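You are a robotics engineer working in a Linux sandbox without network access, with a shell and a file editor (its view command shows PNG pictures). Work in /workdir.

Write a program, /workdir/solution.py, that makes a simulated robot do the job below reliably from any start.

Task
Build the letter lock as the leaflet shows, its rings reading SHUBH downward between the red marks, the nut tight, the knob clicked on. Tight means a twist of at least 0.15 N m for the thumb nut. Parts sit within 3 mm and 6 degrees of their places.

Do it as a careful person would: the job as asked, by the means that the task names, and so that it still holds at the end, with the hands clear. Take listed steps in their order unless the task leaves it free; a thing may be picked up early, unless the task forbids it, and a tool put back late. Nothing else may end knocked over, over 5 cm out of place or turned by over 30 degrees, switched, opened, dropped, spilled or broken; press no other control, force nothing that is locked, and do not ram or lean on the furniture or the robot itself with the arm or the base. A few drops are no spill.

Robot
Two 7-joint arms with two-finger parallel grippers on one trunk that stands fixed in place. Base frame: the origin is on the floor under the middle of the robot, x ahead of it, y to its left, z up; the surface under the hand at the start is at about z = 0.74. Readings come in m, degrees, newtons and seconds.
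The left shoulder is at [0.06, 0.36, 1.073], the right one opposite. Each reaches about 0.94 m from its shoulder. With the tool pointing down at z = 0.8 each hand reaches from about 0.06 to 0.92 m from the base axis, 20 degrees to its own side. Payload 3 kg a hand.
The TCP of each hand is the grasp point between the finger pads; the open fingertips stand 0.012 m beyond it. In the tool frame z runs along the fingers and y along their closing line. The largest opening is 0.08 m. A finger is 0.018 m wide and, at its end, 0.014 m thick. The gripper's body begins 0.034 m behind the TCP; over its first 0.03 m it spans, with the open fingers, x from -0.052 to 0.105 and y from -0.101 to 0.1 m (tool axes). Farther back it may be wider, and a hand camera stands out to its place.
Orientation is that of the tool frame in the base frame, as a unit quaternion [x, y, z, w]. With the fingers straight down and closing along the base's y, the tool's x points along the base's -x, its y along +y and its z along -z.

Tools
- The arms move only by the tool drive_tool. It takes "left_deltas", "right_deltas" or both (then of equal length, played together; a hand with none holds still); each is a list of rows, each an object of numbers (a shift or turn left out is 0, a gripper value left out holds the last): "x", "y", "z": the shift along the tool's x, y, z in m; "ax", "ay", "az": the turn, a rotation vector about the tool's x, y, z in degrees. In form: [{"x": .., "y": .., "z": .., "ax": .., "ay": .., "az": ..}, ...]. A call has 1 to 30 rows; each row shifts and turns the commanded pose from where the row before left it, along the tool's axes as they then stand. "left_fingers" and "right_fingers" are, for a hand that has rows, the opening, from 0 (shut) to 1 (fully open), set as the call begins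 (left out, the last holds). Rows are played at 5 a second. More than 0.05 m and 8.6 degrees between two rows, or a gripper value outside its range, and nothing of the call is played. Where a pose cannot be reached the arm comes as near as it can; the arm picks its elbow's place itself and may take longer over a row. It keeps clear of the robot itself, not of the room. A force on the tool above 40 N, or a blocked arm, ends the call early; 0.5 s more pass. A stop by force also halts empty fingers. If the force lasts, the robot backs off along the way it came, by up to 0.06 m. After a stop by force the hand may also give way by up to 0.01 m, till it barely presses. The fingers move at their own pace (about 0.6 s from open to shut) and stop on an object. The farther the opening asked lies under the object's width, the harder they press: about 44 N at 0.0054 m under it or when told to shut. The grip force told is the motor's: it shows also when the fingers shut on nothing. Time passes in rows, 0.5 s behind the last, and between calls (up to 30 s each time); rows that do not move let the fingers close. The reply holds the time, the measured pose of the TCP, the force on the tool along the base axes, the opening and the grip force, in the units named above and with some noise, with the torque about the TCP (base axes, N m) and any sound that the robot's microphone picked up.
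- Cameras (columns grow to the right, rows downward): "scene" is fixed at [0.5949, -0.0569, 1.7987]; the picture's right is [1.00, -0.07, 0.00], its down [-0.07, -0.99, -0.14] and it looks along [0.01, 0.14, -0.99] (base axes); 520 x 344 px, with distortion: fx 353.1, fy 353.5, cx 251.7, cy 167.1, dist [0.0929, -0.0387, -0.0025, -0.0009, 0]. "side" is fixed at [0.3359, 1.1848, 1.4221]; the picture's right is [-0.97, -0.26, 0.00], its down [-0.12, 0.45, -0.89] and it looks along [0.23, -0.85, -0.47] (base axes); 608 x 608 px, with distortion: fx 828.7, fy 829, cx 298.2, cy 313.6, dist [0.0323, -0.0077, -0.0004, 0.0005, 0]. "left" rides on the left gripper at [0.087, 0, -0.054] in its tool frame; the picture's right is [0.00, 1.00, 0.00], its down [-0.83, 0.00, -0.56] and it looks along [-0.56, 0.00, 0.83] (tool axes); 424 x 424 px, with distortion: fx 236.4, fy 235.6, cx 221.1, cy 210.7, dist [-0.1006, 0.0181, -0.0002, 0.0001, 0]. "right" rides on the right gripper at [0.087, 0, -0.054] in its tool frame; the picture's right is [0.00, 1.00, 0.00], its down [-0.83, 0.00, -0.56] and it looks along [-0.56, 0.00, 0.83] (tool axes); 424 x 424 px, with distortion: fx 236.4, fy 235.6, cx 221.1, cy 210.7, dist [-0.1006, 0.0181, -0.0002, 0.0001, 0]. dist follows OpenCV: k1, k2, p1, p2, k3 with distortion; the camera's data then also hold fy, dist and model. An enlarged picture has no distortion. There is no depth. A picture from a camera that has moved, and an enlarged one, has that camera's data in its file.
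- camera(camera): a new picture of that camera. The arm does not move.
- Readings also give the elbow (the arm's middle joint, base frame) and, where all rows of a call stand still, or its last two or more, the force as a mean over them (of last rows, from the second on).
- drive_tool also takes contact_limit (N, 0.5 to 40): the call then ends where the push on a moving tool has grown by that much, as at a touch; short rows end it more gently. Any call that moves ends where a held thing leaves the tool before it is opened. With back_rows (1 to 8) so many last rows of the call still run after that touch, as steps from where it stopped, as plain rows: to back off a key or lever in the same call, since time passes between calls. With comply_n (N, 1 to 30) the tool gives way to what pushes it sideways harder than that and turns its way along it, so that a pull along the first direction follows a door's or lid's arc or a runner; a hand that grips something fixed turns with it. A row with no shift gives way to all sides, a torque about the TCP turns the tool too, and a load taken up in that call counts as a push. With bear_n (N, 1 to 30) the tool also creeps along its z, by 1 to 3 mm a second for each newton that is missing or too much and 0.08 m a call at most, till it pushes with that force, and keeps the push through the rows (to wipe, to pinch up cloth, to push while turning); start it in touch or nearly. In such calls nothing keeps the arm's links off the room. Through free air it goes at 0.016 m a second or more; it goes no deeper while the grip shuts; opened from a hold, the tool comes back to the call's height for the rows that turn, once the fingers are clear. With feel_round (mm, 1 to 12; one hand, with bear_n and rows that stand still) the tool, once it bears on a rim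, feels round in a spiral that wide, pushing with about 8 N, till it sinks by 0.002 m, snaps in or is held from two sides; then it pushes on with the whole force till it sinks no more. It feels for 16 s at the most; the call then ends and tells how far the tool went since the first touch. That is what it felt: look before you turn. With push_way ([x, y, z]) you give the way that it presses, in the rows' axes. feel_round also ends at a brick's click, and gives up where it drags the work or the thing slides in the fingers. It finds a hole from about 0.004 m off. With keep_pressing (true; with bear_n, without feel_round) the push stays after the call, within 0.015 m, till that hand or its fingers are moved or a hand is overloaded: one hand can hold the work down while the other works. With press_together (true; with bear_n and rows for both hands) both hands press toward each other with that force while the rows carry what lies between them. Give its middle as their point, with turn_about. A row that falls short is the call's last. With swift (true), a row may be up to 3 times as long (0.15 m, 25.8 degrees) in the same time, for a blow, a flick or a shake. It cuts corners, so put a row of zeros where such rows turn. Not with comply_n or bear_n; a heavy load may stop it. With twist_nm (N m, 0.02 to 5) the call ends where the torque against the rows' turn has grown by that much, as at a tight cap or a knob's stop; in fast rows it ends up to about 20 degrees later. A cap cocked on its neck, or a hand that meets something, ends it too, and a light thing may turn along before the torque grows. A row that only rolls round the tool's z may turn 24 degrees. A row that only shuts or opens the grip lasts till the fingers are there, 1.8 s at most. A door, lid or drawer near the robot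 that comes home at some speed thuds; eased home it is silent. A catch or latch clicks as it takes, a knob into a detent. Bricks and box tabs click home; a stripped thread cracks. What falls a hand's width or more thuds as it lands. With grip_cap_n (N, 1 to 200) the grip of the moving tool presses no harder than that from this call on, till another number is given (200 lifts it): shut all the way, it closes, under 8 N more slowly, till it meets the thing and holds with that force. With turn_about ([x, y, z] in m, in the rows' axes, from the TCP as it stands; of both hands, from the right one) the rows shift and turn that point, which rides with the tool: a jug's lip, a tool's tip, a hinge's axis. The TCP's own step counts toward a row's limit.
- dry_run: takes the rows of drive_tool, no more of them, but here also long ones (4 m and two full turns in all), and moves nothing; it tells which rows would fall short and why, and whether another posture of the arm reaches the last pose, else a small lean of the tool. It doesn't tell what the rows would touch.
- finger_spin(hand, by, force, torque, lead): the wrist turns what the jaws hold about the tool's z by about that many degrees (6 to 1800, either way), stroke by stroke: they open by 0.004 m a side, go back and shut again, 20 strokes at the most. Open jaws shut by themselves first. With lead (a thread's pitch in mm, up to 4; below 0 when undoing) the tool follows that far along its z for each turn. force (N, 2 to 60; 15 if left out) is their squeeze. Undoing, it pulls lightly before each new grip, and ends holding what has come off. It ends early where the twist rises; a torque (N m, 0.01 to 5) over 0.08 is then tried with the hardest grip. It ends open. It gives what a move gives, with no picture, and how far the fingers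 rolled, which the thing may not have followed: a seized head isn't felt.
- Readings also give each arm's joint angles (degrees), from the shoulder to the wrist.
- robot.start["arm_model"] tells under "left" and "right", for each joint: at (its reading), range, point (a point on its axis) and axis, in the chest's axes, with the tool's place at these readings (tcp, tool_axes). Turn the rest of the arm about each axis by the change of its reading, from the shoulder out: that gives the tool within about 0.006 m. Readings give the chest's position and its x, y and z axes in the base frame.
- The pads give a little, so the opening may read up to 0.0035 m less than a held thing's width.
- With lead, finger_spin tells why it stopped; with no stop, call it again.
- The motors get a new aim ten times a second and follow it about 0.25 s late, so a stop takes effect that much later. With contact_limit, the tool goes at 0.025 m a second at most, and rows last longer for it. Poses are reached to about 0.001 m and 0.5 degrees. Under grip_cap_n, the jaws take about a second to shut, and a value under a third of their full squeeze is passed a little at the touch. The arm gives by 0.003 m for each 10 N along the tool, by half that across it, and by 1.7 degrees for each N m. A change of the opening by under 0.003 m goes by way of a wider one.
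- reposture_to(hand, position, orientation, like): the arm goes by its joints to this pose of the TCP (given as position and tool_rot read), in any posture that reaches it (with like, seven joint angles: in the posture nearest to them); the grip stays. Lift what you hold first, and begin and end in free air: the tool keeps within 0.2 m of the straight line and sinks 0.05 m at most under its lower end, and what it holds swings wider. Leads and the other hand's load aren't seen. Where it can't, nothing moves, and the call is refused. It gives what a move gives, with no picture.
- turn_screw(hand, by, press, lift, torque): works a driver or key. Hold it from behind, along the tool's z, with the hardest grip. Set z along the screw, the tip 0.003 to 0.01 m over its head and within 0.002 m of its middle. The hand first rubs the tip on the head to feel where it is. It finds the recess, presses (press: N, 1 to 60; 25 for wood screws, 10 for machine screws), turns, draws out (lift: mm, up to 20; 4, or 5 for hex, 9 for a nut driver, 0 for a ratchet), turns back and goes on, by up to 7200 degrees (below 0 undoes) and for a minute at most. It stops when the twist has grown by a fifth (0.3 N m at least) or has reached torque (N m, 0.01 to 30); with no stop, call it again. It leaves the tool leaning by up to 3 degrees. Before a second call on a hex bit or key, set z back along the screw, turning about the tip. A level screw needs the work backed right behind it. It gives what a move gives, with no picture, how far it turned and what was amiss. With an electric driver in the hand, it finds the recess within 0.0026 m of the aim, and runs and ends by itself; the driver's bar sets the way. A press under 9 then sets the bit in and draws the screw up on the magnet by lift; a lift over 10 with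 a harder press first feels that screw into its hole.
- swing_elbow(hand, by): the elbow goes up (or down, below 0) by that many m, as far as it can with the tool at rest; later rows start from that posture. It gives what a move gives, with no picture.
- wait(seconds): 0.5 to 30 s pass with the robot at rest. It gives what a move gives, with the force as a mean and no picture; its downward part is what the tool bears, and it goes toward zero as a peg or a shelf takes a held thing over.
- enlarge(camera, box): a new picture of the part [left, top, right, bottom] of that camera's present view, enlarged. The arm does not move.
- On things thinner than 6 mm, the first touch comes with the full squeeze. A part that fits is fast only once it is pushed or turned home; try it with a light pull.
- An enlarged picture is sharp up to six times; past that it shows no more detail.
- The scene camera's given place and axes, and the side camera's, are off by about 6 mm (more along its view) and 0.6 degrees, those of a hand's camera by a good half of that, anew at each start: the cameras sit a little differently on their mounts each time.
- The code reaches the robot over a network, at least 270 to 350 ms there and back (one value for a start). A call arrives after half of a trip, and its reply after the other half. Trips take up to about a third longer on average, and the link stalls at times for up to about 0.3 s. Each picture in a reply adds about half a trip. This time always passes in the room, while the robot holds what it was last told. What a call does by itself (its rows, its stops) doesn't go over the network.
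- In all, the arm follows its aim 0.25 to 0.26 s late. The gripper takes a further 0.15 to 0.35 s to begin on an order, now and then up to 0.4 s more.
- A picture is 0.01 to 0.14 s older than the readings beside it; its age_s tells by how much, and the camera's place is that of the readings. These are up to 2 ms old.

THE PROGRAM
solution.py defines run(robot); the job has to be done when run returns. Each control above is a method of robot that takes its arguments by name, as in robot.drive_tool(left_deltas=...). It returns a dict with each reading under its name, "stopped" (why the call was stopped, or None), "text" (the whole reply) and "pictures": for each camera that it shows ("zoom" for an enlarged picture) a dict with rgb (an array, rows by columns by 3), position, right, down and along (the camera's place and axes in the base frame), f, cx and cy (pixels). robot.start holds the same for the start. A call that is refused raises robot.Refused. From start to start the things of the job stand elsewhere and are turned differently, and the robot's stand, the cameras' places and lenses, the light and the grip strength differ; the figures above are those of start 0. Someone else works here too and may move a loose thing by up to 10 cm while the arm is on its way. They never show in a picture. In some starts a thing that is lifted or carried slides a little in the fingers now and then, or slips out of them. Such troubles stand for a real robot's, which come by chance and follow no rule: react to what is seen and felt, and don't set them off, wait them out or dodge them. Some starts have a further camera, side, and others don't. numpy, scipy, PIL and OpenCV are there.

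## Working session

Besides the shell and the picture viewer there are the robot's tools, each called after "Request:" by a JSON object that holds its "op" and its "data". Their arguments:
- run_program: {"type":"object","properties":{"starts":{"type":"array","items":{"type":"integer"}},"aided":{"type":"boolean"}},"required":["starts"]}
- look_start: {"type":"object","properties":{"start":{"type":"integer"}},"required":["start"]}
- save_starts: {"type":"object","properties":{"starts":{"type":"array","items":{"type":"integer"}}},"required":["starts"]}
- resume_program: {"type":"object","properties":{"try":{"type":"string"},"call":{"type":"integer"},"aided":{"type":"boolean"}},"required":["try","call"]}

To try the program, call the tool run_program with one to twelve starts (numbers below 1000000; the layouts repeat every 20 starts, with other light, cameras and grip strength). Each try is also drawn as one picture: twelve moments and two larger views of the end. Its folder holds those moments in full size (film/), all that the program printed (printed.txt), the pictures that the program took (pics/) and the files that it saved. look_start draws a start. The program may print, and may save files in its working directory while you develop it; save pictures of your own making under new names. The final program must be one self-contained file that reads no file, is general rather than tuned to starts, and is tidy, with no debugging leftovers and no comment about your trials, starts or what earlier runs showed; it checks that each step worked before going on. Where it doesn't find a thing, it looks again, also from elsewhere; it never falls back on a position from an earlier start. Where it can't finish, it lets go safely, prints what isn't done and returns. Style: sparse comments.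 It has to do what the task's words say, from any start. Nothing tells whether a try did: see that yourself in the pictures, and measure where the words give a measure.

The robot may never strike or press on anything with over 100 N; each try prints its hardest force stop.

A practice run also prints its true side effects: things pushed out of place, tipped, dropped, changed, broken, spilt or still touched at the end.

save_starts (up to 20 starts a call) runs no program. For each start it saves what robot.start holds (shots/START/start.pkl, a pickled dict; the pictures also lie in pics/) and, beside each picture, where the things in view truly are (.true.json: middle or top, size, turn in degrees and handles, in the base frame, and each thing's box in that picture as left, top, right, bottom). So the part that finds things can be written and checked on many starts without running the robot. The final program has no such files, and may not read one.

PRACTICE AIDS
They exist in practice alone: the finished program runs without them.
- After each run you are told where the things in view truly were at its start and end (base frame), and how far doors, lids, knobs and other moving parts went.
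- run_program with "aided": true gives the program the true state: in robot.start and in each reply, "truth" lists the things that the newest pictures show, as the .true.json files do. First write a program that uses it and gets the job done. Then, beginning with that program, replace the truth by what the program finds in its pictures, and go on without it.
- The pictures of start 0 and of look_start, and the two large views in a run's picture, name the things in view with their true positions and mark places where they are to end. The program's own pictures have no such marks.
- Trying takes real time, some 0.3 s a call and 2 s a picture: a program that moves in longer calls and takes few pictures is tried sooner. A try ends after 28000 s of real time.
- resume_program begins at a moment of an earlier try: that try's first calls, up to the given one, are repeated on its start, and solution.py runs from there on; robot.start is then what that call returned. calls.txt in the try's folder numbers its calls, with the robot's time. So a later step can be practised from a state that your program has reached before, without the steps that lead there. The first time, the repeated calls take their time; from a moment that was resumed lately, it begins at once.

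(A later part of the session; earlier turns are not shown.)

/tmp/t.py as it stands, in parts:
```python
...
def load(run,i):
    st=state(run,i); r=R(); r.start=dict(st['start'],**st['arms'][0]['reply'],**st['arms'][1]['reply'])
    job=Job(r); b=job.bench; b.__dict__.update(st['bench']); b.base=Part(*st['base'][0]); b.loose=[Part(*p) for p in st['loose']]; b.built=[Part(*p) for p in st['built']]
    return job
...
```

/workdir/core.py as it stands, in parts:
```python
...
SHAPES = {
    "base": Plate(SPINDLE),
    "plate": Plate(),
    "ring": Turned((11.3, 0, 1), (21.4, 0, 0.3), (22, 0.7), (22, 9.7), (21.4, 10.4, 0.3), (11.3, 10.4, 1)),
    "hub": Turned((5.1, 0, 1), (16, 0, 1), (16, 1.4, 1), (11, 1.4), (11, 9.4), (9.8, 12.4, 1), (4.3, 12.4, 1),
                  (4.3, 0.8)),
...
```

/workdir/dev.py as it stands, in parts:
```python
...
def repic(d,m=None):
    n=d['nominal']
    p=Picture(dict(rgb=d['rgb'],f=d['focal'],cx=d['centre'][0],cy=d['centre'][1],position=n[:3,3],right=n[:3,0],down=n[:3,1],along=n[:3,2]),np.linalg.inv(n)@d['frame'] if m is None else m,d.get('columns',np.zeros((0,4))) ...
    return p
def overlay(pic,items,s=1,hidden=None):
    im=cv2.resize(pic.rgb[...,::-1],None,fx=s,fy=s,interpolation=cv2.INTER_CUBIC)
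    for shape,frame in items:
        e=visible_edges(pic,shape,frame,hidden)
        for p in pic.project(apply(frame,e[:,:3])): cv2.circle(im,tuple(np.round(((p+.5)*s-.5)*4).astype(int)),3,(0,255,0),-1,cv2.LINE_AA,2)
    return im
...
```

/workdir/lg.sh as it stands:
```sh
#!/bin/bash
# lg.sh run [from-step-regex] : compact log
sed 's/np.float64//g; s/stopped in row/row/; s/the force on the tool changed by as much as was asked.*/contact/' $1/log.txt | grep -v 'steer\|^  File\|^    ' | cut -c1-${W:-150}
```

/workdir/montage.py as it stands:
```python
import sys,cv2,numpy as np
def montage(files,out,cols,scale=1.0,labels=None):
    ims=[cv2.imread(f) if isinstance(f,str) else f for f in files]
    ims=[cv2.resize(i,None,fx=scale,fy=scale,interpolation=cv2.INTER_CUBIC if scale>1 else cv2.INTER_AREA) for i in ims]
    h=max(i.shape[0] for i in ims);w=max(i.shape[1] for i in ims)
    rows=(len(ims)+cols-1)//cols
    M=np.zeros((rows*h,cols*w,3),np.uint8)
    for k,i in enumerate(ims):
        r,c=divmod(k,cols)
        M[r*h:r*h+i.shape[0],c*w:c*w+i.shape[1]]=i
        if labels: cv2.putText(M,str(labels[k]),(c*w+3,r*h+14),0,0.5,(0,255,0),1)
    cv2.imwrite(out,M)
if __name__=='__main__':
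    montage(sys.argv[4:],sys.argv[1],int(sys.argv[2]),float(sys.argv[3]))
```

Request:
{"op": "run_program", "data": {"starts": [40,41,43,45,46,47,49,52,53,54,55,58], "aided": true}}

```text
start 40: the program ran to its end; ended at 2145 s after 786 calls; force stops 0; side effects: none; picture: runs/016_start40/film.png
truly, at the start (base frame, m): steel hub middle [0.564, 0.2, 0.764], turned 131.0 degrees; letter ring middle [0.574, -0.037, 0.763], turned -20.0 degrees; steel hub middle [0.574, 0.281, 0.764], turned -90.0 degrees; letter ring middle [0.574, -0.115, 0.763], turned 110.0 degrees; steel hub middle [0.574, 0.349, 0.764], turned -90.0 degrees; letter ring middle [0.574, -0.193, 0.763], turned -130.0 degrees; steel hub middle [0.629, 0.236, 0.764], turned -122.0 degrees; letter ring middle [0.649, -0.076, 0.763], turned 40.0 degrees; steel hub middle [0.637, 0.306, 0.764], turned 150.0 degrees; letter ring middle [0.649, -0.154, 0.763], turned -70.0 degrees; copper spacer middle [0.464, 0.38, 0.744], turned 6.0 degrees; shackle bar middle [0.734, -0.052, 0.811], turned -90.0 degrees; end plate middle [0.734, 0.25, 0.771], turned -90.0 degrees; thumb nut middle [0.717, -0.112, 0.767], turned 77.0 degrees; bar knob middle [0.734, -0.192, 0.771], turned -90.0 degrees; lock spindle middle [0.629, 0.095, 0.812], turned -90.0 degrees
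truly, at the end (base frame, m): steel hub middle [0.629, 0.113, 0.828], turned -164.0 degrees; letter ring middle [0.629, 0.113, 0.791], turned 68.0 degrees; steel hub middle [0.629, 0.113, 0.778], turned -91.0 degrees; letter ring middle [0.629, 0.113, 0.779], turned -113.0 degrees; steel hub middle [0.629, 0.113, 0.791], turned -91.0 degrees; letter ring middle [0.629, 0.114, 0.804], turned 158.0 degrees; steel hub middle [0.629, 0.113, 0.816], turned -159.0 degrees; letter ring middle [0.629, 0.113, 0.816], turned -113.0 degrees; steel hub middle [0.629, 0.114, 0.803], turned 150.0 degrees; letter ring middle [0.63, 0.113, 0.829], turned -23.0 degrees; copper spacer middle [0.63, 0.114, 0.838], turned 64.0 degrees; shackle bar middle [0.628, 0.068, 0.813], turned -90.0 degrees; end plate middle [0.629, 0.096, 0.846], turned -91.0 degrees; thumb nut middle [0.629, 0.114, 0.859], turned 52.0 degrees; bar knob middle [0.628, 0.068, 0.864], turned -91.0 degrees
hub: the left arm was stopped: the held thing left the tool (injected)
hub: the hub is no longer where it was seen
hub: the left arm was stopped: the held thing left the tool (injected)
hub: the left arm was stopped: the held thing left the tool (injected)
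hub: the left arm was stopped: the held thing left the tool (injected)
hub: the left arm was stopped: the held thing left the tool (injected)
786 2144.9

start 41: the program ran to its end; ended at 2408 s after 854 calls; force stops 0; side effects: none; picture: runs/016_start41/film.png
truly, at the start (base frame, m): steel hub middle [0.674, 0.063, 0.764], turned -90.0 degrees; letter ring middle [0.661, -0.19, 0.763], turned -79.0 degrees; steel hub middle [0.674, 0.131, 0.764], turned -90.0 degrees; letter ring middle [0.674, -0.265, 0.763], turned 110.0 degrees; steel hub middle [0.674, 0.199, 0.764], turned -90.0 degrees; letter ring middle [0.674, -0.343, 0.763], turned -130.0 degrees; steel hub middle [0.743, 0.11, 0.764], turned 95.0 degrees; letter ring middle [0.749, -0.226, 0.763], turned 40.0 degrees; steel hub middle [0.744, 0.165, 0.764], turned -90.0 degrees; letter ring middle [0.749, -0.304, 0.763], turned -70.0 degrees; copper spacer middle [0.805, 0.18, 0.762], turned 29.0 degrees; shackle bar middle [0.834, -0.202, 0.811], turned -90.0 degrees; end plate middle [0.834, 0.1, 0.771], turned -90.0 degrees; thumb nut middle [0.834, -0.277, 0.767], turned -90.0 degrees; bar knob middle [0.832, -0.322, 0.771], turned 170.0 degrees; lock spindle middle [0.729, -0.055, 0.812], turned -90.0 degrees
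truly, at the end (base frame, m): steel hub middle [0.73, -0.036, 0.778], turned -99.0 degrees; letter ring middle [0.73, -0.036, 0.779], turned -112.0 degrees; steel hub middle [0.73, -0.036, 0.791], turned -111.0 degrees; letter ring middle [0.73, -0.037, 0.791], turned 67.0 degrees; steel hub middle [0.729, -0.036, 0.803], turned -88.0 degrees; letter ring middle [0.73, -0.037, 0.829], turned -23.0 degrees; steel hub middle [0.73, -0.036, 0.828], turned -125.0 degrees; letter ring middle [0.729, -0.036, 0.804], turned 157.0 degrees; steel hub middle [0.73, -0.036, 0.816], turned -95.0 degrees; letter ring middle [0.73, -0.036, 0.816], turned -111.0 degrees; copper spacer middle [0.729, -0.036, 0.838], turned 19.0 degrees; shackle bar middle [0.729, -0.083, 0.813], turned -61.0 degrees; end plate middle [0.73, -0.054, 0.846], turned -91.0 degrees; thumb nut middle [0.73, -0.036, 0.859], turned -108.0 degrees; bar knob middle [0.729, -0.083, 0.864], turned 165.0 degrees
hub: the right arm was stopped: the held thing left the tool (injected)
hub: the left arm was stopped: the held thing left the tool (injected)
hub: the right arm was stopped: stopped in row 26 (right hand): the held thing left the tool; the commanded pose is now the measured one
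ring S: the right arm was stopped: the held thing left the tool (injected)
spacer: the left arm was stopped: the held thing left the tool (injected)
bar: the right arm was stopped: the held thing left the tool (injected)
854 2407.7

start 43: the program ran to its end; ended at 2316 s after 873 calls; force stops 0; side effects: none; picture: runs/016_start43/film.png
truly, at the start (base frame, m): steel hub middle [0.574, 0.113, 0.764], turned -90.0 degrees; letter ring middle [0.574, -0.137, 0.763], turned -20.0 degrees; steel hub middle [0.557, 0.175, 0.764], turned 154.0 degrees; letter ring middle [0.56, -0.213, 0.763], turned -50.0 degrees; steel hub middle [0.574, 0.249, 0.764], turned -90.0 degrees; letter ring middle [0.574, -0.293, 0.763], turned -130.0 degrees; steel hub middle [0.644, 0.147, 0.764], turned -90.0 degrees; letter ring middle [0.649, -0.176, 0.763], turned 40.0 degrees; steel hub middle [0.638, 0.195, 0.764], turned 96.0 degrees; letter ring middle [0.649, -0.254, 0.763], turned -70.0 degrees; copper spacer middle [0.572, 0.003, 0.762], turned -44.0 degrees; shackle bar middle [0.734, -0.152, 0.811], turned -90.0 degrees; end plate middle [0.734, 0.15, 0.771], turned -90.0 degrees; thumb nut middle [0.734, -0.227, 0.767], turned -90.0 degrees; bar knob middle [0.734, -0.292, 0.771], turned -90.0 degrees; lock spindle middle [0.629, -0.005, 0.812], turned -90.0 degrees
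truly, at the end (base frame, m): steel hub middle [0.629, 0.013, 0.778], turned -91.0 degrees; letter ring middle [0.629, 0.013, 0.829], turned -24.0 degrees; steel hub middle [0.63, 0.014, 0.791], turned 163.0 degrees; letter ring middle [0.629, 0.014, 0.779], turned -113.0 degrees; steel hub middle [0.63, 0.014, 0.803], turned -89.0 degrees; letter ring middle [0.63, 0.014, 0.791], turned 67.0 degrees; steel hub middle [0.629, 0.013, 0.816], turned -94.0 degrees; letter ring middle [0.629, 0.014, 0.804], turned 157.0 degrees; steel hub middle [0.629, 0.014, 0.828], turned 64.0 degrees; letter ring middle [0.629, 0.013, 0.816], turned -112.0 degrees; copper spacer middle [0.63, 0.014, 0.838], turned -175.0 degrees; shackle bar middle [0.629, -0.033, 0.813], turned -89.0 degrees; end plate middle [0.629, -0.005, 0.846], turned -92.0 degrees; thumb nut middle [0.63, 0.014, 0.859], turned -110.0 degrees; bar knob middle [0.629, -0.033, 0.864], turned -90.0 degrees
ring H: the ring is no longer where it was seen
ring B: the right arm was stopped: the held thing left the tool (injected)
ring U: the right arm was stopped: the held thing left the tool (injected)
ring U: the right arm was stopped: stopped in row 4 (right hand): the held thing left the tool; the commanded pose is now the measured one
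hub: the left arm was stopped: the held thing left the tool (injected)
hub: the left arm was stopped: the held thing left the tool (injected)
hub: the left arm was stopped: stopped in row 1 (left hand): the held thing left the tool; the commanded pose is now the measured one
spacer: the right arm was stopped: the held thing left the tool (injected)
873 2316.3

start 45: the program ran to its end; ended at 1840 s after 687 calls; force stops 0; side effects: none; picture: runs/016_start45/film.png
truly, at the start (base frame, m): steel hub middle [0.624, 0.063, 0.764], turned -90.0 degrees; letter ring middle [0.624, -0.187, 0.763], turned -20.0 degrees; steel hub middle [0.624, 0.131, 0.764], turned -90.0 degrees; letter ring middle [0.624, -0.265, 0.763], turned 110.0 degrees; steel hub middle [0.624, 0.199, 0.764], turned -90.0 degrees; letter ring middle [0.624, -0.343, 0.763], turned -130.0 degrees; steel hub middle [0.71, 0.085, 0.764], turned -161.0 degrees; letter ring middle [0.699, -0.226, 0.763], turned 40.0 degrees; steel hub middle [0.694, 0.165, 0.764], turned -90.0 degrees; letter ring middle [0.699, -0.304, 0.763], turned -70.0 degrees; copper spacer middle [0.776, 0.173, 0.762], turned -14.0 degrees; shackle bar middle [0.784, -0.202, 0.811], turned -90.0 degrees; end plate middle [0.784, 0.1, 0.771], turned -90.0 degrees; thumb nut middle [0.804, -0.262, 0.767], turned 148.0 degrees; bar knob middle [0.784, -0.342, 0.771], turned -90.0 degrees; lock spindle middle [0.679, -0.055, 0.812], turned -90.0 degrees
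truly, at the end (base frame, m): steel hub middle [0.679, -0.038, 0.816], turned -93.0 degrees; letter ring middle [0.679, -0.038, 0.779], turned -112.0 degrees; steel hub middle [0.679, -0.037, 0.791], turned -106.0 degrees; letter ring middle [0.68, -0.038, 0.804], turned 156.0 degrees; steel hub middle [0.679, -0.037, 0.828], turned -89.0 degrees; letter ring middle [0.678, -0.037, 0.791], turned 68.0 degrees; steel hub middle [0.679, -0.038, 0.803], turned -162.0 degrees; letter ring middle [0.679, -0.038, 0.816], turned -111.0 degrees; steel hub middle [0.679, -0.038, 0.778], turned -89.0 degrees; letter ring middle [0.68, -0.037, 0.829], turned -23.0 degrees; copper spacer middle [0.679, -0.037, 0.838], turned -28.0 degrees; shackle bar middle [0.678, -0.083, 0.813], turned -85.0 degrees; end plate middle [0.679, -0.055, 0.846], turned -91.0 degrees; thumb nut middle [0.679, -0.037, 0.859], turned 118.0 degrees; bar knob middle [0.678, -0.083, 0.864], turned -90.0 degrees
the spindle was not found
hub: the left arm was stopped: the held thing left the tool (injected)
687 1839.7

start 46: the program ran to its end; ended at 1338 s after 564 calls; force stops 0; side effects: none; picture: runs/016_start46/film.png
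truly, at the start (base frame, m): steel hub middle [0.624, 0.113, 0.764], turned -90.0 degrees; letter ring middle [0.624, -0.137, 0.763], turned -20.0 degrees; steel hub middle [0.624, 0.181, 0.764], turned -90.0 degrees; letter ring middle [0.624, -0.215, 0.763], turned 110.0 degrees; steel hub middle [0.624, 0.249, 0.764], turned -90.0 degrees; letter ring middle [0.624, -0.293, 0.763], turned -130.0 degrees; steel hub middle [0.678, 0.157, 0.764], turned 101.0 degrees; letter ring middle [0.699, -0.176, 0.763], turned 40.0 degrees; steel hub middle [0.694, 0.215, 0.764], turned -90.0 degrees; letter ring middle [0.699, -0.254, 0.763], turned -70.0 degrees; copper spacer middle [0.772, -0.027, 0.762], turned -100.0 degrees; shackle bar middle [0.784, -0.152, 0.811], turned -90.0 degrees; end plate middle [0.784, 0.15, 0.771], turned -90.0 degrees; thumb nut middle [0.784, -0.227, 0.767], turned -90.0 degrees; bar knob middle [0.766, -0.303, 0.771], turned 21.0 degrees; lock spindle middle [0.679, -0.005, 0.812], turned -90.0 degrees
truly, at the end (base frame, m): steel hub middle [0.679, 0.013, 0.778], turned -90.0 degrees; letter ring middle [0.679, 0.013, 0.779], turned -112.0 degrees; steel hub middle [0.679, 0.013, 0.791], turned -93.0 degrees; letter ring middle [0.678, 0.013, 0.791], turned 67.0 degrees; steel hub middle [0.679, 0.013, 0.803], turned -92.0 degrees; letter ring middle [0.678, 0.014, 0.803], turned 158.0 degrees; steel hub middle [0.679, 0.013, 0.816], turned 79.0 degrees; letter ring middle [0.679, 0.012, 0.816], turned -113.0 degrees; steel hub middle [0.678, 0.013, 0.828], turned -93.0 degrees; letter ring middle [0.679, 0.013, 0.828], turned -22.0 degrees; copper spacer middle [0.626, 0.026, 0.762], turned -132.0 degrees; shackle bar middle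 [0.784, -0.152, 0.811], turned -90.0 degrees; end plate middle [0.784, 0.15, 0.771], turned -90.0 degrees; thumb nut middle [0.784, -0.227, 0.767], turned -90.0 degrees; bar knob middle [0.766, -0.303, 0.771], turned 21.0 degrees
hub: the left arm was stopped: the held thing left the tool (injected)
ring U: the right arm was stopped: the held thing left the tool (injected)
spacer: the right arm was stopped: the held thing left the tool (injected)
spacer: the spacer cannot be reached
spacer: the spacer cannot be reached
spacer: the spacer cannot be reached
spacer: the spacer cannot be reached
spacer: the spacer cannot be reached
spacer: the spacer cannot be reached
spacer: the spacer cannot be reached
spacer: the spacer cannot be reached
spacer: the spacer cannot be reached
spacer: the spacer cannot be reached
spacer: the spacer cannot be reached
Trouble('the spacer could not be fitted')
564 1337.6

start 47: the program ran to its end; ended at 2042 s after 750 calls; force stops 0; side effects: none; picture: runs/016_start47/film.png
truly, at the start (base frame, m): steel hub middle [0.578, 0.135, 0.764], turned 8.0 degrees; letter ring middle [0.574, -0.137, 0.763], turned -20.0 degrees; steel hub middle [0.574, 0.181, 0.764], turned -90.0 degrees; letter ring middle [0.574, -0.215, 0.763], turned 110.0 degrees; steel hub middle [0.574, 0.249, 0.764], turned -90.0 degrees; letter ring middle [0.574, -0.293, 0.763], turned -130.0 degrees; steel hub middle [0.644, 0.147, 0.764], turned -90.0 degrees; letter ring middle [0.649, -0.176, 0.763], turned 40.0 degrees; steel hub middle [0.663, 0.199, 0.764], turned -154.0 degrees; letter ring middle [0.649, -0.254, 0.763], turned -70.0 degrees; copper spacer middle [0.762, 0.357, 0.762], turned 72.0 degrees; shackle bar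 middle [0.734, -0.152, 0.811], turned -90.0 degrees; end plate middle [0.734, 0.15, 0.771], turned -90.0 degrees; thumb nut middle [0.734, -0.227, 0.767], turned -90.0 degrees; bar knob middle [0.739, -0.308, 0.771], turned -104.0 degrees; lock spindle middle [0.629, -0.005, 0.812], turned -90.0 degrees
truly, at the end (base frame, m): steel hub middle [0.629, 0.013, 0.778], turned 9.0 degrees; letter ring middle [0.629, 0.013, 0.804], turned 158.0 degrees; steel hub middle [0.629, 0.013, 0.791], turned -87.0 degrees; letter ring middle [0.629, 0.013, 0.779], turned -111.0 degrees; steel hub middle [0.63, 0.013, 0.803], turned -127.0 degrees; letter ring middle [0.629, 0.014, 0.791], turned 69.0 degrees; steel hub middle [0.629, 0.013, 0.816], turned -98.0 degrees; letter ring middle [0.629, 0.013, 0.816], turned -112.0 degrees; steel hub middle [0.629, 0.013, 0.828], turned -153.0 degrees; letter ring middle [0.629, 0.013, 0.829], turned -22.0 degrees; copper spacer middle [0.63, 0.013, 0.838], turned 73.0 degrees; shackle bar middle [0.629, -0.033, 0.813], turned -89.0 degrees; end plate middle [0.629, -0.005, 0.846], turned -90.0 degrees; thumb nut middle [0.629, 0.013, 0.859], turned -111.0 degrees; bar knob middle [0.629, -0.033, 0.864], turned -103.0 degrees
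ring H: the ring is no longer where it was seen
ring H: the right arm was stopped: the held thing left the tool (injected)
ring B: the right arm was stopped: the held thing left the tool (injected)
hub: the left arm was stopped: the held thing left the tool (injected)
hub: the left arm was stopped: the held thing left the tool (injected)
spacer: the left arm was stopped: the held thing left the tool (injected)
750 2041.5

start 49: the program ran to its end; ended at 2037 s after 792 calls; force stops 0; side effects: none; picture: runs/016_start49/film.png
truly, at the start (base frame, m): steel hub middle [0.574, 0.113, 0.764], turned -90.0 degrees; letter ring middle [0.574, -0.137, 0.763], turned -20.0 degrees; steel hub middle [0.574, 0.181, 0.764], turned -90.0 degrees; letter ring middle [0.574, -0.215, 0.763], turned 110.0 degrees; steel hub middle [0.593, 0.265, 0.764], turned -128.0 degrees; letter ring middle [0.574, -0.293, 0.763], turned -130.0 degrees; steel hub middle [0.644, 0.147, 0.764], turned -90.0 degrees; letter ring middle [0.649, -0.176, 0.763], turned 40.0 degrees; steel hub middle [0.644, 0.215, 0.764], turned -90.0 degrees; letter ring middle [0.649, -0.254, 0.763], turned -70.0 degrees; copper spacer middle [0.776, 0.194, 0.762], turned 144.0 degrees; shackle bar middle [0.734, -0.152, 0.811], turned -90.0 degrees; end plate middle [0.734, 0.15, 0.771], turned -90.0 degrees; thumb nut middle [0.749, -0.213, 0.767], turned -52.0 degrees; bar knob middle [0.734, -0.292, 0.771], turned -90.0 degrees; lock spindle middle [0.629, -0.005, 0.812], turned -90.0 degrees
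truly, at the end (base frame, m): steel hub middle [0.629, 0.013, 0.791], turned -159.0 degrees; letter ring middle [0.629, 0.013, 0.779], turned -114.0 degrees; steel hub middle [0.629, 0.013, 0.778], turned -91.0 degrees; letter ring middle [0.629, 0.013, 0.791], turned 67.0 degrees; steel hub middle [0.629, 0.014, 0.803], turned -129.0 degrees; letter ring middle [0.629, 0.014, 0.804], turned 156.0 degrees; steel hub middle [0.629, 0.014, 0.816], turned -70.0 degrees; letter ring middle [0.629, 0.013, 0.816], turned -113.0 degrees; steel hub middle [0.629, 0.013, 0.828], turned -12.0 degrees; letter ring middle [0.629, 0.013, 0.829], turned -24.0 degrees; copper spacer middle [0.629, 0.013, 0.838], turned 143.0 degrees; shackle bar middle [0.629, -0.033, 0.813], turned -92.0 degrees; end plate middle [0.629, -0.005, 0.846], turned -90.0 degrees; thumb nut middle [0.629, 0.013, 0.859], turned -51.0 degrees; bar knob middle [0.629, -0.033, 0.864], turned -89.0 degrees
hub: the hub is no longer where it was seen
hub: the left arm was stopped: the held thing left the tool (injected)
hub: the left arm was stopped: the held thing left the tool (injected)
ring B: the right arm was stopped: the held thing left the tool (injected)
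hub: the left arm was stopped: the held thing left the tool (injected)
nut: the right arm was stopped: the held thing left the tool (injected)
792 2036.6

start 52: the program ran to its end; ended at 1826 s after 689 calls; force stops 0; side effects: none; picture: runs/016_start52/film.png
truly, at the start (base frame, m): steel hub middle [0.674, 0.063, 0.764], turned -90.0 degrees; letter ring middle [0.665, -0.179, 0.763], turned -68.0 degrees; steel hub middle [0.674, 0.131, 0.764], turned -90.0 degrees; letter ring middle [0.674, -0.265, 0.763], turned 110.0 degrees; steel hub middle [0.674, 0.199, 0.764], turned -90.0 degrees; letter ring middle [0.667, -0.356, 0.763], turned 50.0 degrees; steel hub middle [0.744, 0.097, 0.764], turned -90.0 degrees; letter ring middle [0.749, -0.226, 0.763], turned 40.0 degrees; steel hub middle [0.744, 0.165, 0.764], turned -90.0 degrees; letter ring middle [0.749, -0.304, 0.763], turned -70.0 degrees; copper spacer middle [0.676, 0.263, 0.762], turned -16.0 degrees; shackle bar middle [0.834, -0.202, 0.811], turned -90.0 degrees; end plate middle [0.834, 0.1, 0.771], turned -90.0 degrees; thumb nut middle [0.834, -0.277, 0.767], turned -90.0 degrees; bar knob middle [0.834, -0.342, 0.771], turned -90.0 degrees; lock spindle middle [0.729, -0.055, 0.812], turned -90.0 degrees
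truly, at the end (base frame, m): steel hub middle [0.729, -0.036, 0.778], turned -102.0 degrees; letter ring middle [0.729, -0.036, 0.779], turned -114.0 degrees; steel hub middle [0.73, -0.037, 0.791], turned -112.0 degrees; letter ring middle [0.729, -0.037, 0.816], turned -115.0 degrees; steel hub middle [0.729, -0.037, 0.803], turned -92.0 degrees; letter ring middle [0.73, -0.036, 0.791], turned 68.0 degrees; steel hub middle [0.729, -0.037, 0.816], turned -85.0 degrees; letter ring middle [0.729, -0.037, 0.804], turned 154.0 degrees; steel hub middle [0.729, -0.036, 0.828], turned -94.0 degrees; letter ring middle [0.729, -0.036, 0.829], turned -24.0 degrees; copper spacer middle [0.729, -0.037, 0.838], turned 15.0 degrees; shackle bar middle [0.728, -0.083, 0.813], turned -67.0 degrees; end plate middle [0.729, -0.055, 0.846], turned -92.0 degrees; thumb nut middle [0.729, -0.037, 0.859], turned -111.0 degrees; bar knob middle [0.728, -0.083, 0.864], turned -91.0 degrees
ring B: the right arm was stopped: the held thing left the tool (injected)
ring B: the ring is no longer where it was seen
hub: the left arm was stopped: stopped in row 1 (left hand): the held thing left the tool; the commanded pose is now the measured one
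spacer: the left arm was stopped: the held thing left the tool (injected)
689 1825.6

start 53: the program ran to its end; ended at 2554 s after 983 calls; force stops 0; side effects: none; picture: runs/016_start53/film.png
truly, at the start (base frame, m): steel hub middle [0.574, 0.113, 0.764], turned -90.0 degrees; letter ring middle [0.574, -0.137, 0.763], turned -20.0 degrees; steel hub middle [0.574, 0.181, 0.764], turned -90.0 degrees; letter ring middle [0.574, -0.215, 0.763], turned 110.0 degrees; steel hub middle [0.574, 0.249, 0.764], turned -90.0 degrees; letter ring middle [0.574, -0.293, 0.763], turned -130.0 degrees; steel hub middle [0.644, 0.147, 0.764], turned -90.0 degrees; letter ring middle [0.649, -0.176, 0.763], turned 40.0 degrees; steel hub middle [0.644, 0.215, 0.764], turned -90.0 degrees; letter ring middle [0.649, -0.254, 0.763], turned -70.0 degrees; copper spacer middle [0.526, 0.073, 0.762], turned 5.0 degrees; shackle bar middle [0.734, -0.152, 0.811], turned -90.0 degrees; end plate middle [0.734, 0.15, 0.771], turned -90.0 degrees; thumb nut middle [0.734, -0.227, 0.767], turned -90.0 degrees; bar knob middle [0.734, -0.292, 0.771], turned -90.0 degrees; lock spindle middle [0.629, -0.005, 0.812], turned -90.0 degrees
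truly, at the end (base frame, m): steel hub middle [0.63, 0.013, 0.778], turned -91.0 degrees; letter ring middle [0.63, 0.013, 0.779], turned -114.0 degrees; steel hub middle [0.63, 0.013, 0.791], turned -91.0 degrees; letter ring middle [0.629, 0.013, 0.803], turned 160.0 degrees; steel hub middle [0.629, 0.013, 0.803], turned -91.0 degrees; letter ring middle [0.63, 0.013, 0.791], turned 67.0 degrees; steel hub middle [0.63, 0.013, 0.815], turned -39.0 degrees; letter ring middle [0.63, 0.013, 0.816], turned -113.0 degrees; steel hub middle [0.629, 0.013, 0.828], turned -91.0 degrees; letter ring middle [0.629, 0.014, 0.828], turned -24.0 degrees; copper spacer middle [0.629, 0.013, 0.838], turned 4.0 degrees; shackle bar middle [0.629, -0.033, 0.813], turned -90.0 degrees; end plate middle [0.688, 0.044, 0.768], turned -92.0 degrees; thumb nut middle [0.734, -0.227, 0.767], turned -90.0 degrees; bar knob middle [0.734, -0.292, 0.771], turned -90.0 degrees
hub: the left arm was stopped: the held thing left the tool (injected)
hub: the left arm was stopped: the held thing left the tool (injected)
ring S: the right arm was stopped: the held thing left the tool (injected)
plate: the left arm was stopped: the held thing left the tool (injected)
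plate: the plate cannot be reached
plate: the plate cannot be reached
plate: the plate cannot be reached
plate: the plate cannot be reached
plate: the plate cannot be reached
plate: the plate cannot be reached
plate: the plate cannot be reached
plate: the plate cannot be reached
plate: the plate cannot be reached
plate: the plate cannot be reached
plate: the plate cannot be reached
Trouble('the plate could not be fitted')
983 2553.3

start 54: the program ran to its end; ended at 3503 s after 1169 calls; force stops 0; side effects: none; picture: runs/016_start54/film.png
truly, at the start (base frame, m): steel hub middle [0.624, 0.113, 0.764], turned -90.0 degrees; letter ring middle [0.624, -0.137, 0.763], turned -20.0 degrees; steel hub middle [0.624, 0.181, 0.764], turned -90.0 degrees; letter ring middle [0.604, -0.232, 0.763], turned -41.0 degrees; steel hub middle [0.622, 0.269, 0.764], turned 95.0 degrees; letter ring middle [0.632, -0.309, 0.763], turned -131.0 degrees; steel hub middle [0.694, 0.147, 0.764], turned -90.0 degrees; letter ring middle [0.699, -0.176, 0.763], turned 40.0 degrees; steel hub middle [0.694, 0.215, 0.764], turned -90.0 degrees; letter ring middle [0.709, -0.274, 0.763], turned -60.0 degrees; copper spacer middle [0.792, 0.354, 0.762], turned -22.0 degrees; shackle bar middle [0.784, -0.152, 0.811], turned -90.0 degrees; end plate middle [0.784, 0.15, 0.771], turned -90.0 degrees; thumb nut middle [0.784, -0.227, 0.767], turned -90.0 degrees; bar knob middle [0.784, -0.292, 0.771], turned -90.0 degrees; lock spindle middle [0.679, -0.005, 0.812], turned -90.0 degrees
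truly, at the end (base frame, m): steel hub middle [0.68, 0.013, 0.778], turned -85.0 degrees; letter ring middle [0.68, 0.014, 0.779], turned -113.0 degrees; steel hub middle [0.68, 0.013, 0.791], turned -88.0 degrees; letter ring middle [0.68, 0.012, 0.791], turned 67.0 degrees; steel hub middle [0.68, 0.012, 0.803], turned 81.0 degrees; letter ring middle [0.68, 0.013, 0.804], turned 158.0 degrees; steel hub middle [0.708, 0.072, 0.769], turned -131.0 degrees; letter ring middle [0.679, 0.014, 0.816], turned -113.0 degrees; steel hub middle [0.68, 0.013, 0.816], turned -89.0 degrees; letter ring middle [0.709, -0.274, 0.763], turned -60.0 degrees; copper spacer middle [0.792, 0.354, 0.762], turned -22.0 degrees; shackle bar middle [0.784, -0.152, 0.811], turned -90.0 degrees; end plate middle [0.784, 0.15, 0.771], turned -90.0 degrees; thumb nut middle [0.784, -0.227, 0.767], turned -90.0 degrees; bar knob middle [0.784, -0.292, 0.771], turned -90.0 degrees
truly, parts that move: door lever turns from 0 (shut) to 40 (open) degrees: -0 at the start, -0 to -0 on the way, -0 at the end
ring H: the right arm was stopped: the held thing left the tool (injected)
hub: the left arm was stopped: the held thing left the tool (injected)
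hub: the left arm was stopped: the held thing left the tool (injected)
ring H: the right arm was stopped: the held thing left the tool (injected)
hub: the left arm was stopped: the held thing left the tool (injected)
hub: the hub cannot be reached
hub: no hub was found
hub: the hub cannot be reached
hub: no hub was found
KeyError('time cap')
1169 3503.0

start 55: the program ran to its end; ended at 2762 s after 953 calls; force stops 0; side effects: none; picture: runs/016_start55/film.png
truly, at the start (base frame, m): steel hub middle [0.624, 0.163, 0.764], turned -90.0 degrees; letter ring middle [0.633, -0.089, 0.763], turned -89.0 degrees; steel hub middle [0.624, 0.231, 0.764], turned -90.0 degrees; letter ring middle [0.624, -0.165, 0.763], turned 110.0 degrees; steel hub middle [0.633, 0.317, 0.764], turned -165.0 degrees; letter ring middle [0.624, -0.243, 0.763], turned -130.0 degrees; steel hub middle [0.694, 0.197, 0.764], turned -90.0 degrees; letter ring middle [0.699, -0.126, 0.763], turned 40.0 degrees; steel hub middle [0.694, 0.265, 0.764], turned -90.0 degrees; letter ring middle [0.699, -0.204, 0.763], turned -70.0 degrees; copper spacer middle [0.771, 0.412, 0.762], turned 136.0 degrees; shackle bar middle [0.784, -0.102, 0.811], turned -90.0 degrees; end plate middle [0.784, 0.2, 0.771], turned -90.0 degrees; thumb nut middle [0.784, -0.177, 0.767], turned -90.0 degrees; bar knob middle [0.784, -0.242, 0.771], turned -90.0 degrees; lock spindle middle [0.679, 0.045, 0.812], turned -90.0 degrees
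truly, at the end (base frame, m): steel hub middle [0.68, 0.063, 0.778], turned -90.0 degrees; letter ring middle [0.68, 0.064, 0.779], turned -113.0 degrees; steel hub middle [0.68, 0.063, 0.791], turned -90.0 degrees; letter ring middle [0.68, 0.063, 0.804], turned 158.0 degrees; steel hub middle [0.679, 0.064, 0.803], turned -163.0 degrees; letter ring middle [0.68, 0.063, 0.791], turned 66.0 degrees; steel hub middle [0.679, 0.064, 0.816], turned -69.0 degrees; letter ring middle [0.679, 0.063, 0.816], turned -113.0 degrees; steel hub middle [0.68, 0.063, 0.828], turned -40.0 degrees; letter ring middle [0.68, 0.063, 0.829], turned -22.0 degrees; copper spacer middle [0.679, 0.063, 0.838], turned 179.0 degrees; shackle bar middle [0.679, 0.018, 0.813], turned -89.0 degrees; end plate middle [0.679, 0.045, 0.846], turned -91.0 degrees; thumb nut middle [0.679, 0.063, 0.859], turned -110.0 degrees; bar knob middle [0.679, 0.018, 0.864], turned -80.0 degrees
ring H: the right arm was stopped: the held thing left the tool (injected)
hub: the left arm was stopped: the held thing left the tool (injected)
spacer: the left arm was stopped: the held thing left the tool (injected)
spacer: the left arm was stopped: the held thing left the tool (injected)
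bar: the right arm was stopped: the held thing left the tool (injected)
953 2762.0

start 58: the program ran to its end; ended at 3506 s after 1232 calls; force stops 0; side effects: none; picture: runs/016_start58/film.png
truly, at the start (base frame, m): steel hub middle [0.606, 0.219, 0.764], turned 140.0 degrees; letter ring middle [0.624, -0.037, 0.763], turned -20.0 degrees; steel hub middle [0.624, 0.281, 0.764], turned -90.0 degrees; letter ring middle [0.624, -0.115, 0.763], turned 110.0 degrees; steel hub middle [0.624, 0.349, 0.764], turned -90.0 degrees; letter ring middle [0.62, -0.209, 0.763], turned 105.0 degrees; steel hub middle [0.694, 0.247, 0.764], turned -90.0 degrees; letter ring middle [0.699, -0.076, 0.763], turned 40.0 degrees; steel hub middle [0.694, 0.315, 0.764], turned -90.0 degrees; letter ring middle [0.699, -0.154, 0.763], turned -70.0 degrees; copper spacer middle [0.805, 0.045, 0.762], turned -114.0 degrees; shackle bar middle [0.784, -0.052, 0.811], turned -90.0 degrees; end plate middle [0.784, 0.25, 0.771], turned -90.0 degrees; thumb nut middle [0.784, -0.127, 0.767], turned -90.0 degrees; bar knob middle [0.784, -0.192, 0.771], turned -90.0 degrees; lock spindle middle [0.679, 0.095, 0.812], turned -90.0 degrees
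truly, at the end (base frame, m): steel hub middle [0.679, 0.114, 0.778], turned 147.0 degrees; letter ring middle [0.679, 0.114, 0.779], turned -115.0 degrees; steel hub middle [0.679, 0.113, 0.828], turned 57.0 degrees; letter ring middle [0.679, 0.113, 0.791], turned 66.0 degrees; steel hub middle [0.679, 0.113, 0.791], turned -90.0 degrees; letter ring middle [0.68, 0.113, 0.803], turned 157.0 degrees; steel hub middle [0.68, 0.114, 0.803], turned -93.0 degrees; letter ring middle [0.68, 0.113, 0.816], turned -113.0 degrees; steel hub middle [0.68, 0.114, 0.815], turned -93.0 degrees; letter ring middle [0.679, 0.114, 0.828], turned -22.0 degrees; copper spacer middle [0.802, 0.12, 0.762], turned -98.0 degrees; shackle bar middle [0.784, -0.052, 0.811], turned -90.0 degrees; end plate middle [0.784, 0.25, 0.771], turned -90.0 degrees; thumb nut middle [0.784, -0.127, 0.767], turned -90.0 degrees; bar knob middle [0.784, -0.192, 0.771], turned -90.0 degrees
ring H: the right arm was stopped: the held thing left the tool (injected)
ring H: the right arm was stopped: the held thing left the tool (injected)
hub: the left arm was stopped: the held thing left the tool (injected)
hub: the left arm was stopped: stopped in row 6 (left hand): the held thing left the tool; the commanded pose is now the measured one
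hub: the left arm was stopped: the held thing left the tool (injected)
hub: no hub was found
hub: no hub was found
ring S: the right arm was stopped: stopped in row 9 (right hand): the held thing left the tool; the commanded pose is now the measured one
spacer: the left arm was stopped: the held thing left the tool (injected)
spacer: the spacer is no longer where it was seen
KeyError('time cap')
1232 3505.5
```

```bash
cd /workdir; W=150 ./lg.sh runs/016_start45 | head -16; echo; W=170 ./lg.sh runs/016_start58 | awk '/== step 8/{f=1} f' | grep -v "seated\|contact\|read\|tip\|grip \|lower" | cut -c1-140 | awk 'NR<75'
```

```text
  23   53.6 map hu67 hu66 hu56 hu54 hu51 ri87 ri84 ri84 ri81 ri77
  37   86.5 cal right [-1.2 -1.8 -7.8] [ 0.2 -0.4 -0. ] [ 624.1 -186.3  758.6] 0.68
  52  116.8 cal left [-0.8 -1.4  3.8] [ 0.3 -0.2  0.2] [624.2 198.9 758.4] 0.79
  52  116.8 map ba61 hu68 hu65 hu57 hu65 hu51 kn42 nu77 nu43 pl66 ri90 ri85 ri85 ri83 ri81 sp65
  56  140.6 base [784.1 117.9 767.1] -89.98 0.50 0.08
  60  148.3 TROUBLE Trouble('the spindle was not found')
  99  239.4 map ba61 hu61 hu59 hu58 hu48 hu46 kn42 nu77 nu43 pl66 ri87 ri85 ri83 ri78 ri56 sp65
 113  272.9 cal right [ 0.  -2.1 -8.2] [ 0.1 -0.7  0.1] [ 624.  -186.5  758.6] 0.68
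 128  303.5 cal left [-0.9 -1.3  3.4] [ 0.3 -0.2  0.1] [624.3 199.  758.6] 0.80
 128  303.5 map ba69 hu61 hu58 hu57 hu48 hu46 kn62 nu74 pl74 pl66 ri87 ri85 ri84 ri78 ri56 sp69
 133  338.3 base [679.  -36.4 764.1] -90.21 0.65 0.55
 133  338.3 == step 0 hub call 133
 138  353.4 examine hub [693.6 165.2 759.7] 1.08 tilt 0.00
 141  362.2 pick hub left 75.00 40 [ 0.5 -0.1  0.3] 1.14 cost 5.25
 146  372.9 grip 20.70 43.0 [-0.4 -0.2 -0.5]
 150  379.1 hold [0.7 0.8 0. ] 0.78 20.70 TRUE fwd -0.3 side -0.7 up -0.3 tilt 0

 515 1272.0 == step 8 hub call 515
 536 1316.5 map ba69 kn63 nu84 pl92 ri94 sp81
 545 1382.6 astray hub 1.56 [801.8  41.3 771.4] tilt 148.93 [23.3  0.   1.5] [False, False] 0.00 False
 550 1399.0 astray hub 1.19 [649.2  96.5 804.2] tilt 90.15 [35.2  3.9 16.4] [False, True] 0.30 False
 555 1415.8 astray hub 1.15 [ 906.6 -355.8  777.6] tilt 108.89 [13.5  0.5  0.8] [False, False] 0.26 False
 560 1431.9 astray hub 1.03 [704.5 121.2 774.3] tilt 95.19 [16.3  9.  22.1] [False, True] 0.31 False
 566 1449.8 astray hub 1.03 [660.1 150.3 810.2] tilt 94.11 [15.5  7.7  0.5] [True, False] 0.24 False
 570 1462.2 astray hub 1.02 [684.7 120.5 768.4] tilt 157.20 [ 8.9 23.7 11.6] [True, True] 0.33 False
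 576 1481.6 astray hub 0.94 [677.8  67.4 765.3] tilt 174.94 [32.2  4.3 34.3] [False, True] 0.29 False
 580 1494.2 astray hub 0.91 [695.8  31.2 864.5] tilt 88.13 [2. 0. 0.] [False, False] 0.00 False
 585 1510.6 astray hub 0.89 [710.1 119.6 775.3] tilt 86.82 [ 5.3 15.1 43.4] [True, False] 0.48 False
 590 1528.8 astray hub 0.88 [899.4 486.  744.9] tilt 86.55 [7.5 2.4 3.8] [True, True] 0.22 False
 630 1617.7 map ba70 kn63 nu86 pl93 ri88 sp82
 637 1682.4 astray hub 2.18 [805.6  49.  766.8] tilt 161.71 [ 4.6 14.6  0. ] [False, False] 0.00 False
 641 1695.3 astray hub 1.38 [669.2 115.  800.7] tilt 154.39 [13.7  8.2 15.9] [True, True] 0.27 False
 645 1709.2 astray hub 1.19 [639.4 120.6 800.5] tilt 80.96 [12.2 35.4 12.9] [False, False] 0.31 False
 649 1721.5 astray hub 1.14 [645.8  58.  866.7] tilt 84.84 [7.2 0.4 1.8] [False, False] 0.16 False
 653 1734.1 astray hub 1.11 [649.   96.8 804. ] tilt 89.82 [17.9  3.5 17.1] [False, True] 0.35 False
 657 1746.7 astray hub 1.02 [643.6  55.4 846.6] tilt 84.36 [18.1  2.   3.5] [False, False] 0.27 False
 661 1759.9 astray hub 1.02 [643.2 122.4 781.7] tilt 83.29 [26.6  9.5  7. ] [False, False] 0.33 False
 665 1772.4 astray hub 0.98 [656.9  54.5 772.1] tilt 26.91 [ 9.7 13.7 10.3] [False, False] 0.18 False
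 669 1785.9 astray hub 0.98 [645.7 101.6 858.2] tilt 102.19 [14.2  0.   0. ] [False, False] 0.00 False
 674 1800.9 astray hub 0.98 [901.7 467.4 756.9] tilt 86.01 [11.2  2.7  7.5] [True, True] 0.35 False
 678 1812.5 astray hub 0.97 [698.6  47.2 777.5] tilt 86.33 [14.4  6.1  8.3] [True, False] 0.27 False
 682 1826.2 astray hub 0.94 [650.6 107.4 839.3] tilt 94.00 [13.   2.8  6.5] [False, True] 0.28 False
 686 1839.2 astray hub 0.94 [715.2 531.6 767.8] tilt 91.85 [7.6 3.2 2.7] [False, False] 0.19 False
 691 1850.2 astray hub 0.90 [ 228.4 -445.1  788.4] tilt 95.31 [19.6 13.3 10.8] [True, True] 0.34 False
 691 1850.2 TROUBLE Trouble('no hub was found')
 721 1919.1 map ba68 kn61 nu85 pl94 ri94 sp79
 732 1987.8 astray hub 1.56 [801.3  42.3 770.5] tilt 146.41 [28.5  0.   0. ] [False, False] 0.00 False
 739 2006.1 astray hub 1.36 [618.3 162.  904. ] tilt 96.98 [19.5 15.8  4.3] [False, False] 0.20 False
 743 2020.0 astray hub 1.34 [652.7 148.5 800.1] tilt 99.08 [16.8  2.5  1.3] [False, False] 0.26 False
 748 2037.9 astray hub 1.13 [709.2  52.4 752.1] tilt 86.07 [19.3  0.   9.5] [False, False] 0.00 False
 753 2054.9 astray hub 1.08 [794.7 280.2 768.1] tilt 142.17 [10.3  4.8  0. ] [False, False] 0.00 False
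 757 2066.8 astray hub 1.02 [656.9  51.5 780.1] tilt 123.79 [13.2  7.5  5.3] [False, False] 0.25 False
 761 2079.8 astray hub 1.00 [649.4  97.  803.5] tilt 90.89 [26.5  4.1 17.4] [False, True] 0.27 False
 766 2098.3 astray hub 0.96 [680.2  66.1 766.7] tilt 160.80 [32.8  2.6 32.7] [False, True] 0.28 False
 771 2116.7 astray hub 0.96 [894.9 467.  790.7] tilt 81.84 [10.8 11.7  2.1] [True, True] 0.29 False
 775 2131.3 astray hub 0.92 [655.7 116.8 863.4] tilt 86.53 [12.1  0.   0. ] [False, False] 0.00 False
 816 2225.1 map ba69 kn60 nu85 pl93 ri89 sp82
 823 2288.9 astray hub 2.19 [803.1  43.5 768.6] tilt 135.19 [ 2.4 19.9  0. ] [False, False] 0.00 False
 827 2301.4 astray hub 1.41 [665.9 109.5 792.4] tilt 171.17 [ 7.3 10.8 20.5] [True, True] 0.30 False
 831 2313.9 astray hub 1.21 [652.6  98.6 865.4] tilt 89.12 [4.8 0.  0. ] [False, False] 0.00 False
 835 2327.6 astray hub 1.20 [639.4 116.3 807.2] tilt 83.69 [ 8.1  6.5 20. ] [False, False] 0.31 False
 839 2339.4 astray hub 1.15 [659.3  59.8 867.1] tilt 120.55 [1.8 0.7 0. ] [False, False] 0.00 False
 843 2351.7 astray hub 1.14 [658.   51.4 811.7] tilt 84.17 [29.8  1.3  8.5] [False, False] 0.31 False
 847 2363.6 astray hub 1.10 [656.   45.4 773.3] tilt 85.95 [14.4 11.3  3.6] [False, False] 0.32 False
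 851 2375.6 astray hub 1.00 [688.   52.7 865.3] tilt 116.63 [1.  0.3 0. ] [False, False] 0.00 False
 855 2388.3 astray hub 1.00 [653.3  64.3 777.7] tilt 52.37 [10.   9.7  8. ] [False, False] 0.25 False
 859 2401.6 astray hub 1.00 [638.4  92.3 816.3] tilt 83.23 [24.6  5.3 14.2] [False, True] 0.35 False
 863 2415.8 astray hub 0.98 [904.1 467.5 762.1] tilt 85.51 [11.8  2.5  6.8] [True, True] 0.35 False
 867 2427.8 astray hub 0.95 [648.8 129.6 852.6] tilt 80.93 [10.1  2.   0. ] [False, False] 0.00 False
 871 2441.3 astray hub 0.95 [693.5 145.2 821.7] tilt 93.43 [16.6  9.7  0.3] [False, False] 0.27 False
 875 2454.4 astray hub 0.95 [633.1  93.4 866.1] tilt 94.17 [29.4  0.   2.8] [False, False] 0.00 False
 875 2454.4 TROUBLE Trouble('no hub was found')
 900 2508.6 map ba68 kn61 nu84 pl93 ri94 sp81
 909 2573.3 astray hub 1.53 [807.5  44.1 776.1] tilt 128.36 [24.2  0.  78. ] [False, False] 0.00 False
 914 2588.8 astray hub 1.28 [625.1 160.9 886. ] tilt 84.99 [13.3  2.5  1.8] [False, False] 0.26 False
 918 2602.3 astray hub 1.08 [649.5  97.2 803.5] tilt 89.29 [12.5  3.8 16.3] [False, True] 0.26 False
 923 2615.6 astray hub 1.01 [682.9 121.2 779. ] tilt 163.39 [12.9 32.1 12.1] [False, True] 0.32 False
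 929 2634.3 astray hub 0.98 [710.5  53.3 757.9] tilt 86.48 [35.9 11.3  6.1] [False, False] 0.29 False
 934 2652.2 astray hub 0.92 [885.6 400.1 809.1] tilt 90.84 [ 9.6 17.4  1.6] [True, True] 0.29 False
 939 2670.8 astray hub 0.91 [678.6  66.6 767.2] tilt 175.20 [26.7  8.8 23.6] [False, True] 0.27 False
 944 2688.4 astray hub 0.89 [891.5 476.2 758.7] tilt 114.84 [1.8 3.3 4.8] [False, True] 0.16 False
 948 2701.1 astray hub 0.85 [646.9 151.6 823.1] tilt 97.66 [ 9.6 12.1  0.4] [True, False] 0.26 False
 952 2714.6 astray hub 0.84 [653.8 111.5 865.7] tilt 89.32 [6.4 0.  0. ] [False, False] 0.00 False
 992 2806.4 map ba69 kn58 nu85 pl93 ri89 sp80
1000 2872.8 astray hub 2.14 [805.6  49.  767.3] tilt 158.13 [ 7.3 11.4  0. ] [False, False] 0.00 False
1005 2886.7 astray hub 1.38 [662.3 112.6 786.9] tilt 159.93 [ 5.9 10.8 17.4] [True, True] 0.26 False
1009 2900.2 astray hub 1.14 [652.9 101.7 865.1] tilt 87.71 [2.2 0.  0. ] [False, False] 0.00 False
1013 2913.0 astray hub 1.14 [634.9  71.7 834.9] tilt 82.88 [39.8 11.5 13.3] [False, False] 0.27 False
1017 2924.3 astray hub 1.13 [651.3  54.2 831.3] tilt 83.59 [15.4 10.3  0.5] [False, False] 0.25 False
1021 2936.0 astray hub 1.10 [635.8  59.5 791.3] tilt 123.16 [15.1  1.9 44. ] [False, False] 0.26 False
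1025 2949.4 astray hub 1.08 [640.7 121.3 796.9] tilt 83.28 [34.3 30.  15.3] [False, False] 0.32 False
```

```bash
cd /workdir && python3 - <<'E'
from dev import *
ims=[]
for r in ('46','53','54'):
    L=[l for l in open(f'runs/016_start{r}/log.txt')]
    i=[k for k,l in enumerate(L) if 'cannot be reached' in l][0]
    a=[l for l in L[:i] if ' astray ' in l][-1]; print(r,a.strip()[:150]); print([l.strip()[:150] for l in L[:i] if 'INJECT' in l][-1])
    d=pickle.load(open(f'runs/016_start{r}/astray_{int(a.split()[0]):04d}.pkl','rb'))
    ims+=[overlay(repic(p),[(SHAPES[d['kind']],d['frame'])]) for p in d['pics']]
montage(ims,'v/m.png',3)
E
```

```text
46 480 1132.9 astray spacer 2.09 [625.6  26.4 762.3] tilt 0.83 [46.4 86.4 98.6] [True, True] 0.93 False
467 1085.3 INJECT spacer at [676.2  13.2 890.2] [(array([626.,  26., 762.]), 0)]
53 594 1386.6 astray plate 2.00 [687.9  44.9 768.1] tilt 17.25 [74.7 56.6 63.7] [True, True] 0.82 False
581 1348.1 INJECT plate at [649.  -29.3 887.9] [(array([688.,  44., 768.]), 18)]
54 642 1751.3 astray hub 0.99 [708.   72.1 769.3] tilt 119.78 [39.2 83.5 59.1] [True, True] 0.80 False
631 1703.2 INJECT hub at [716.6  73.4 913.8] [(array([708.,  72., 769.]), 120)]
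```

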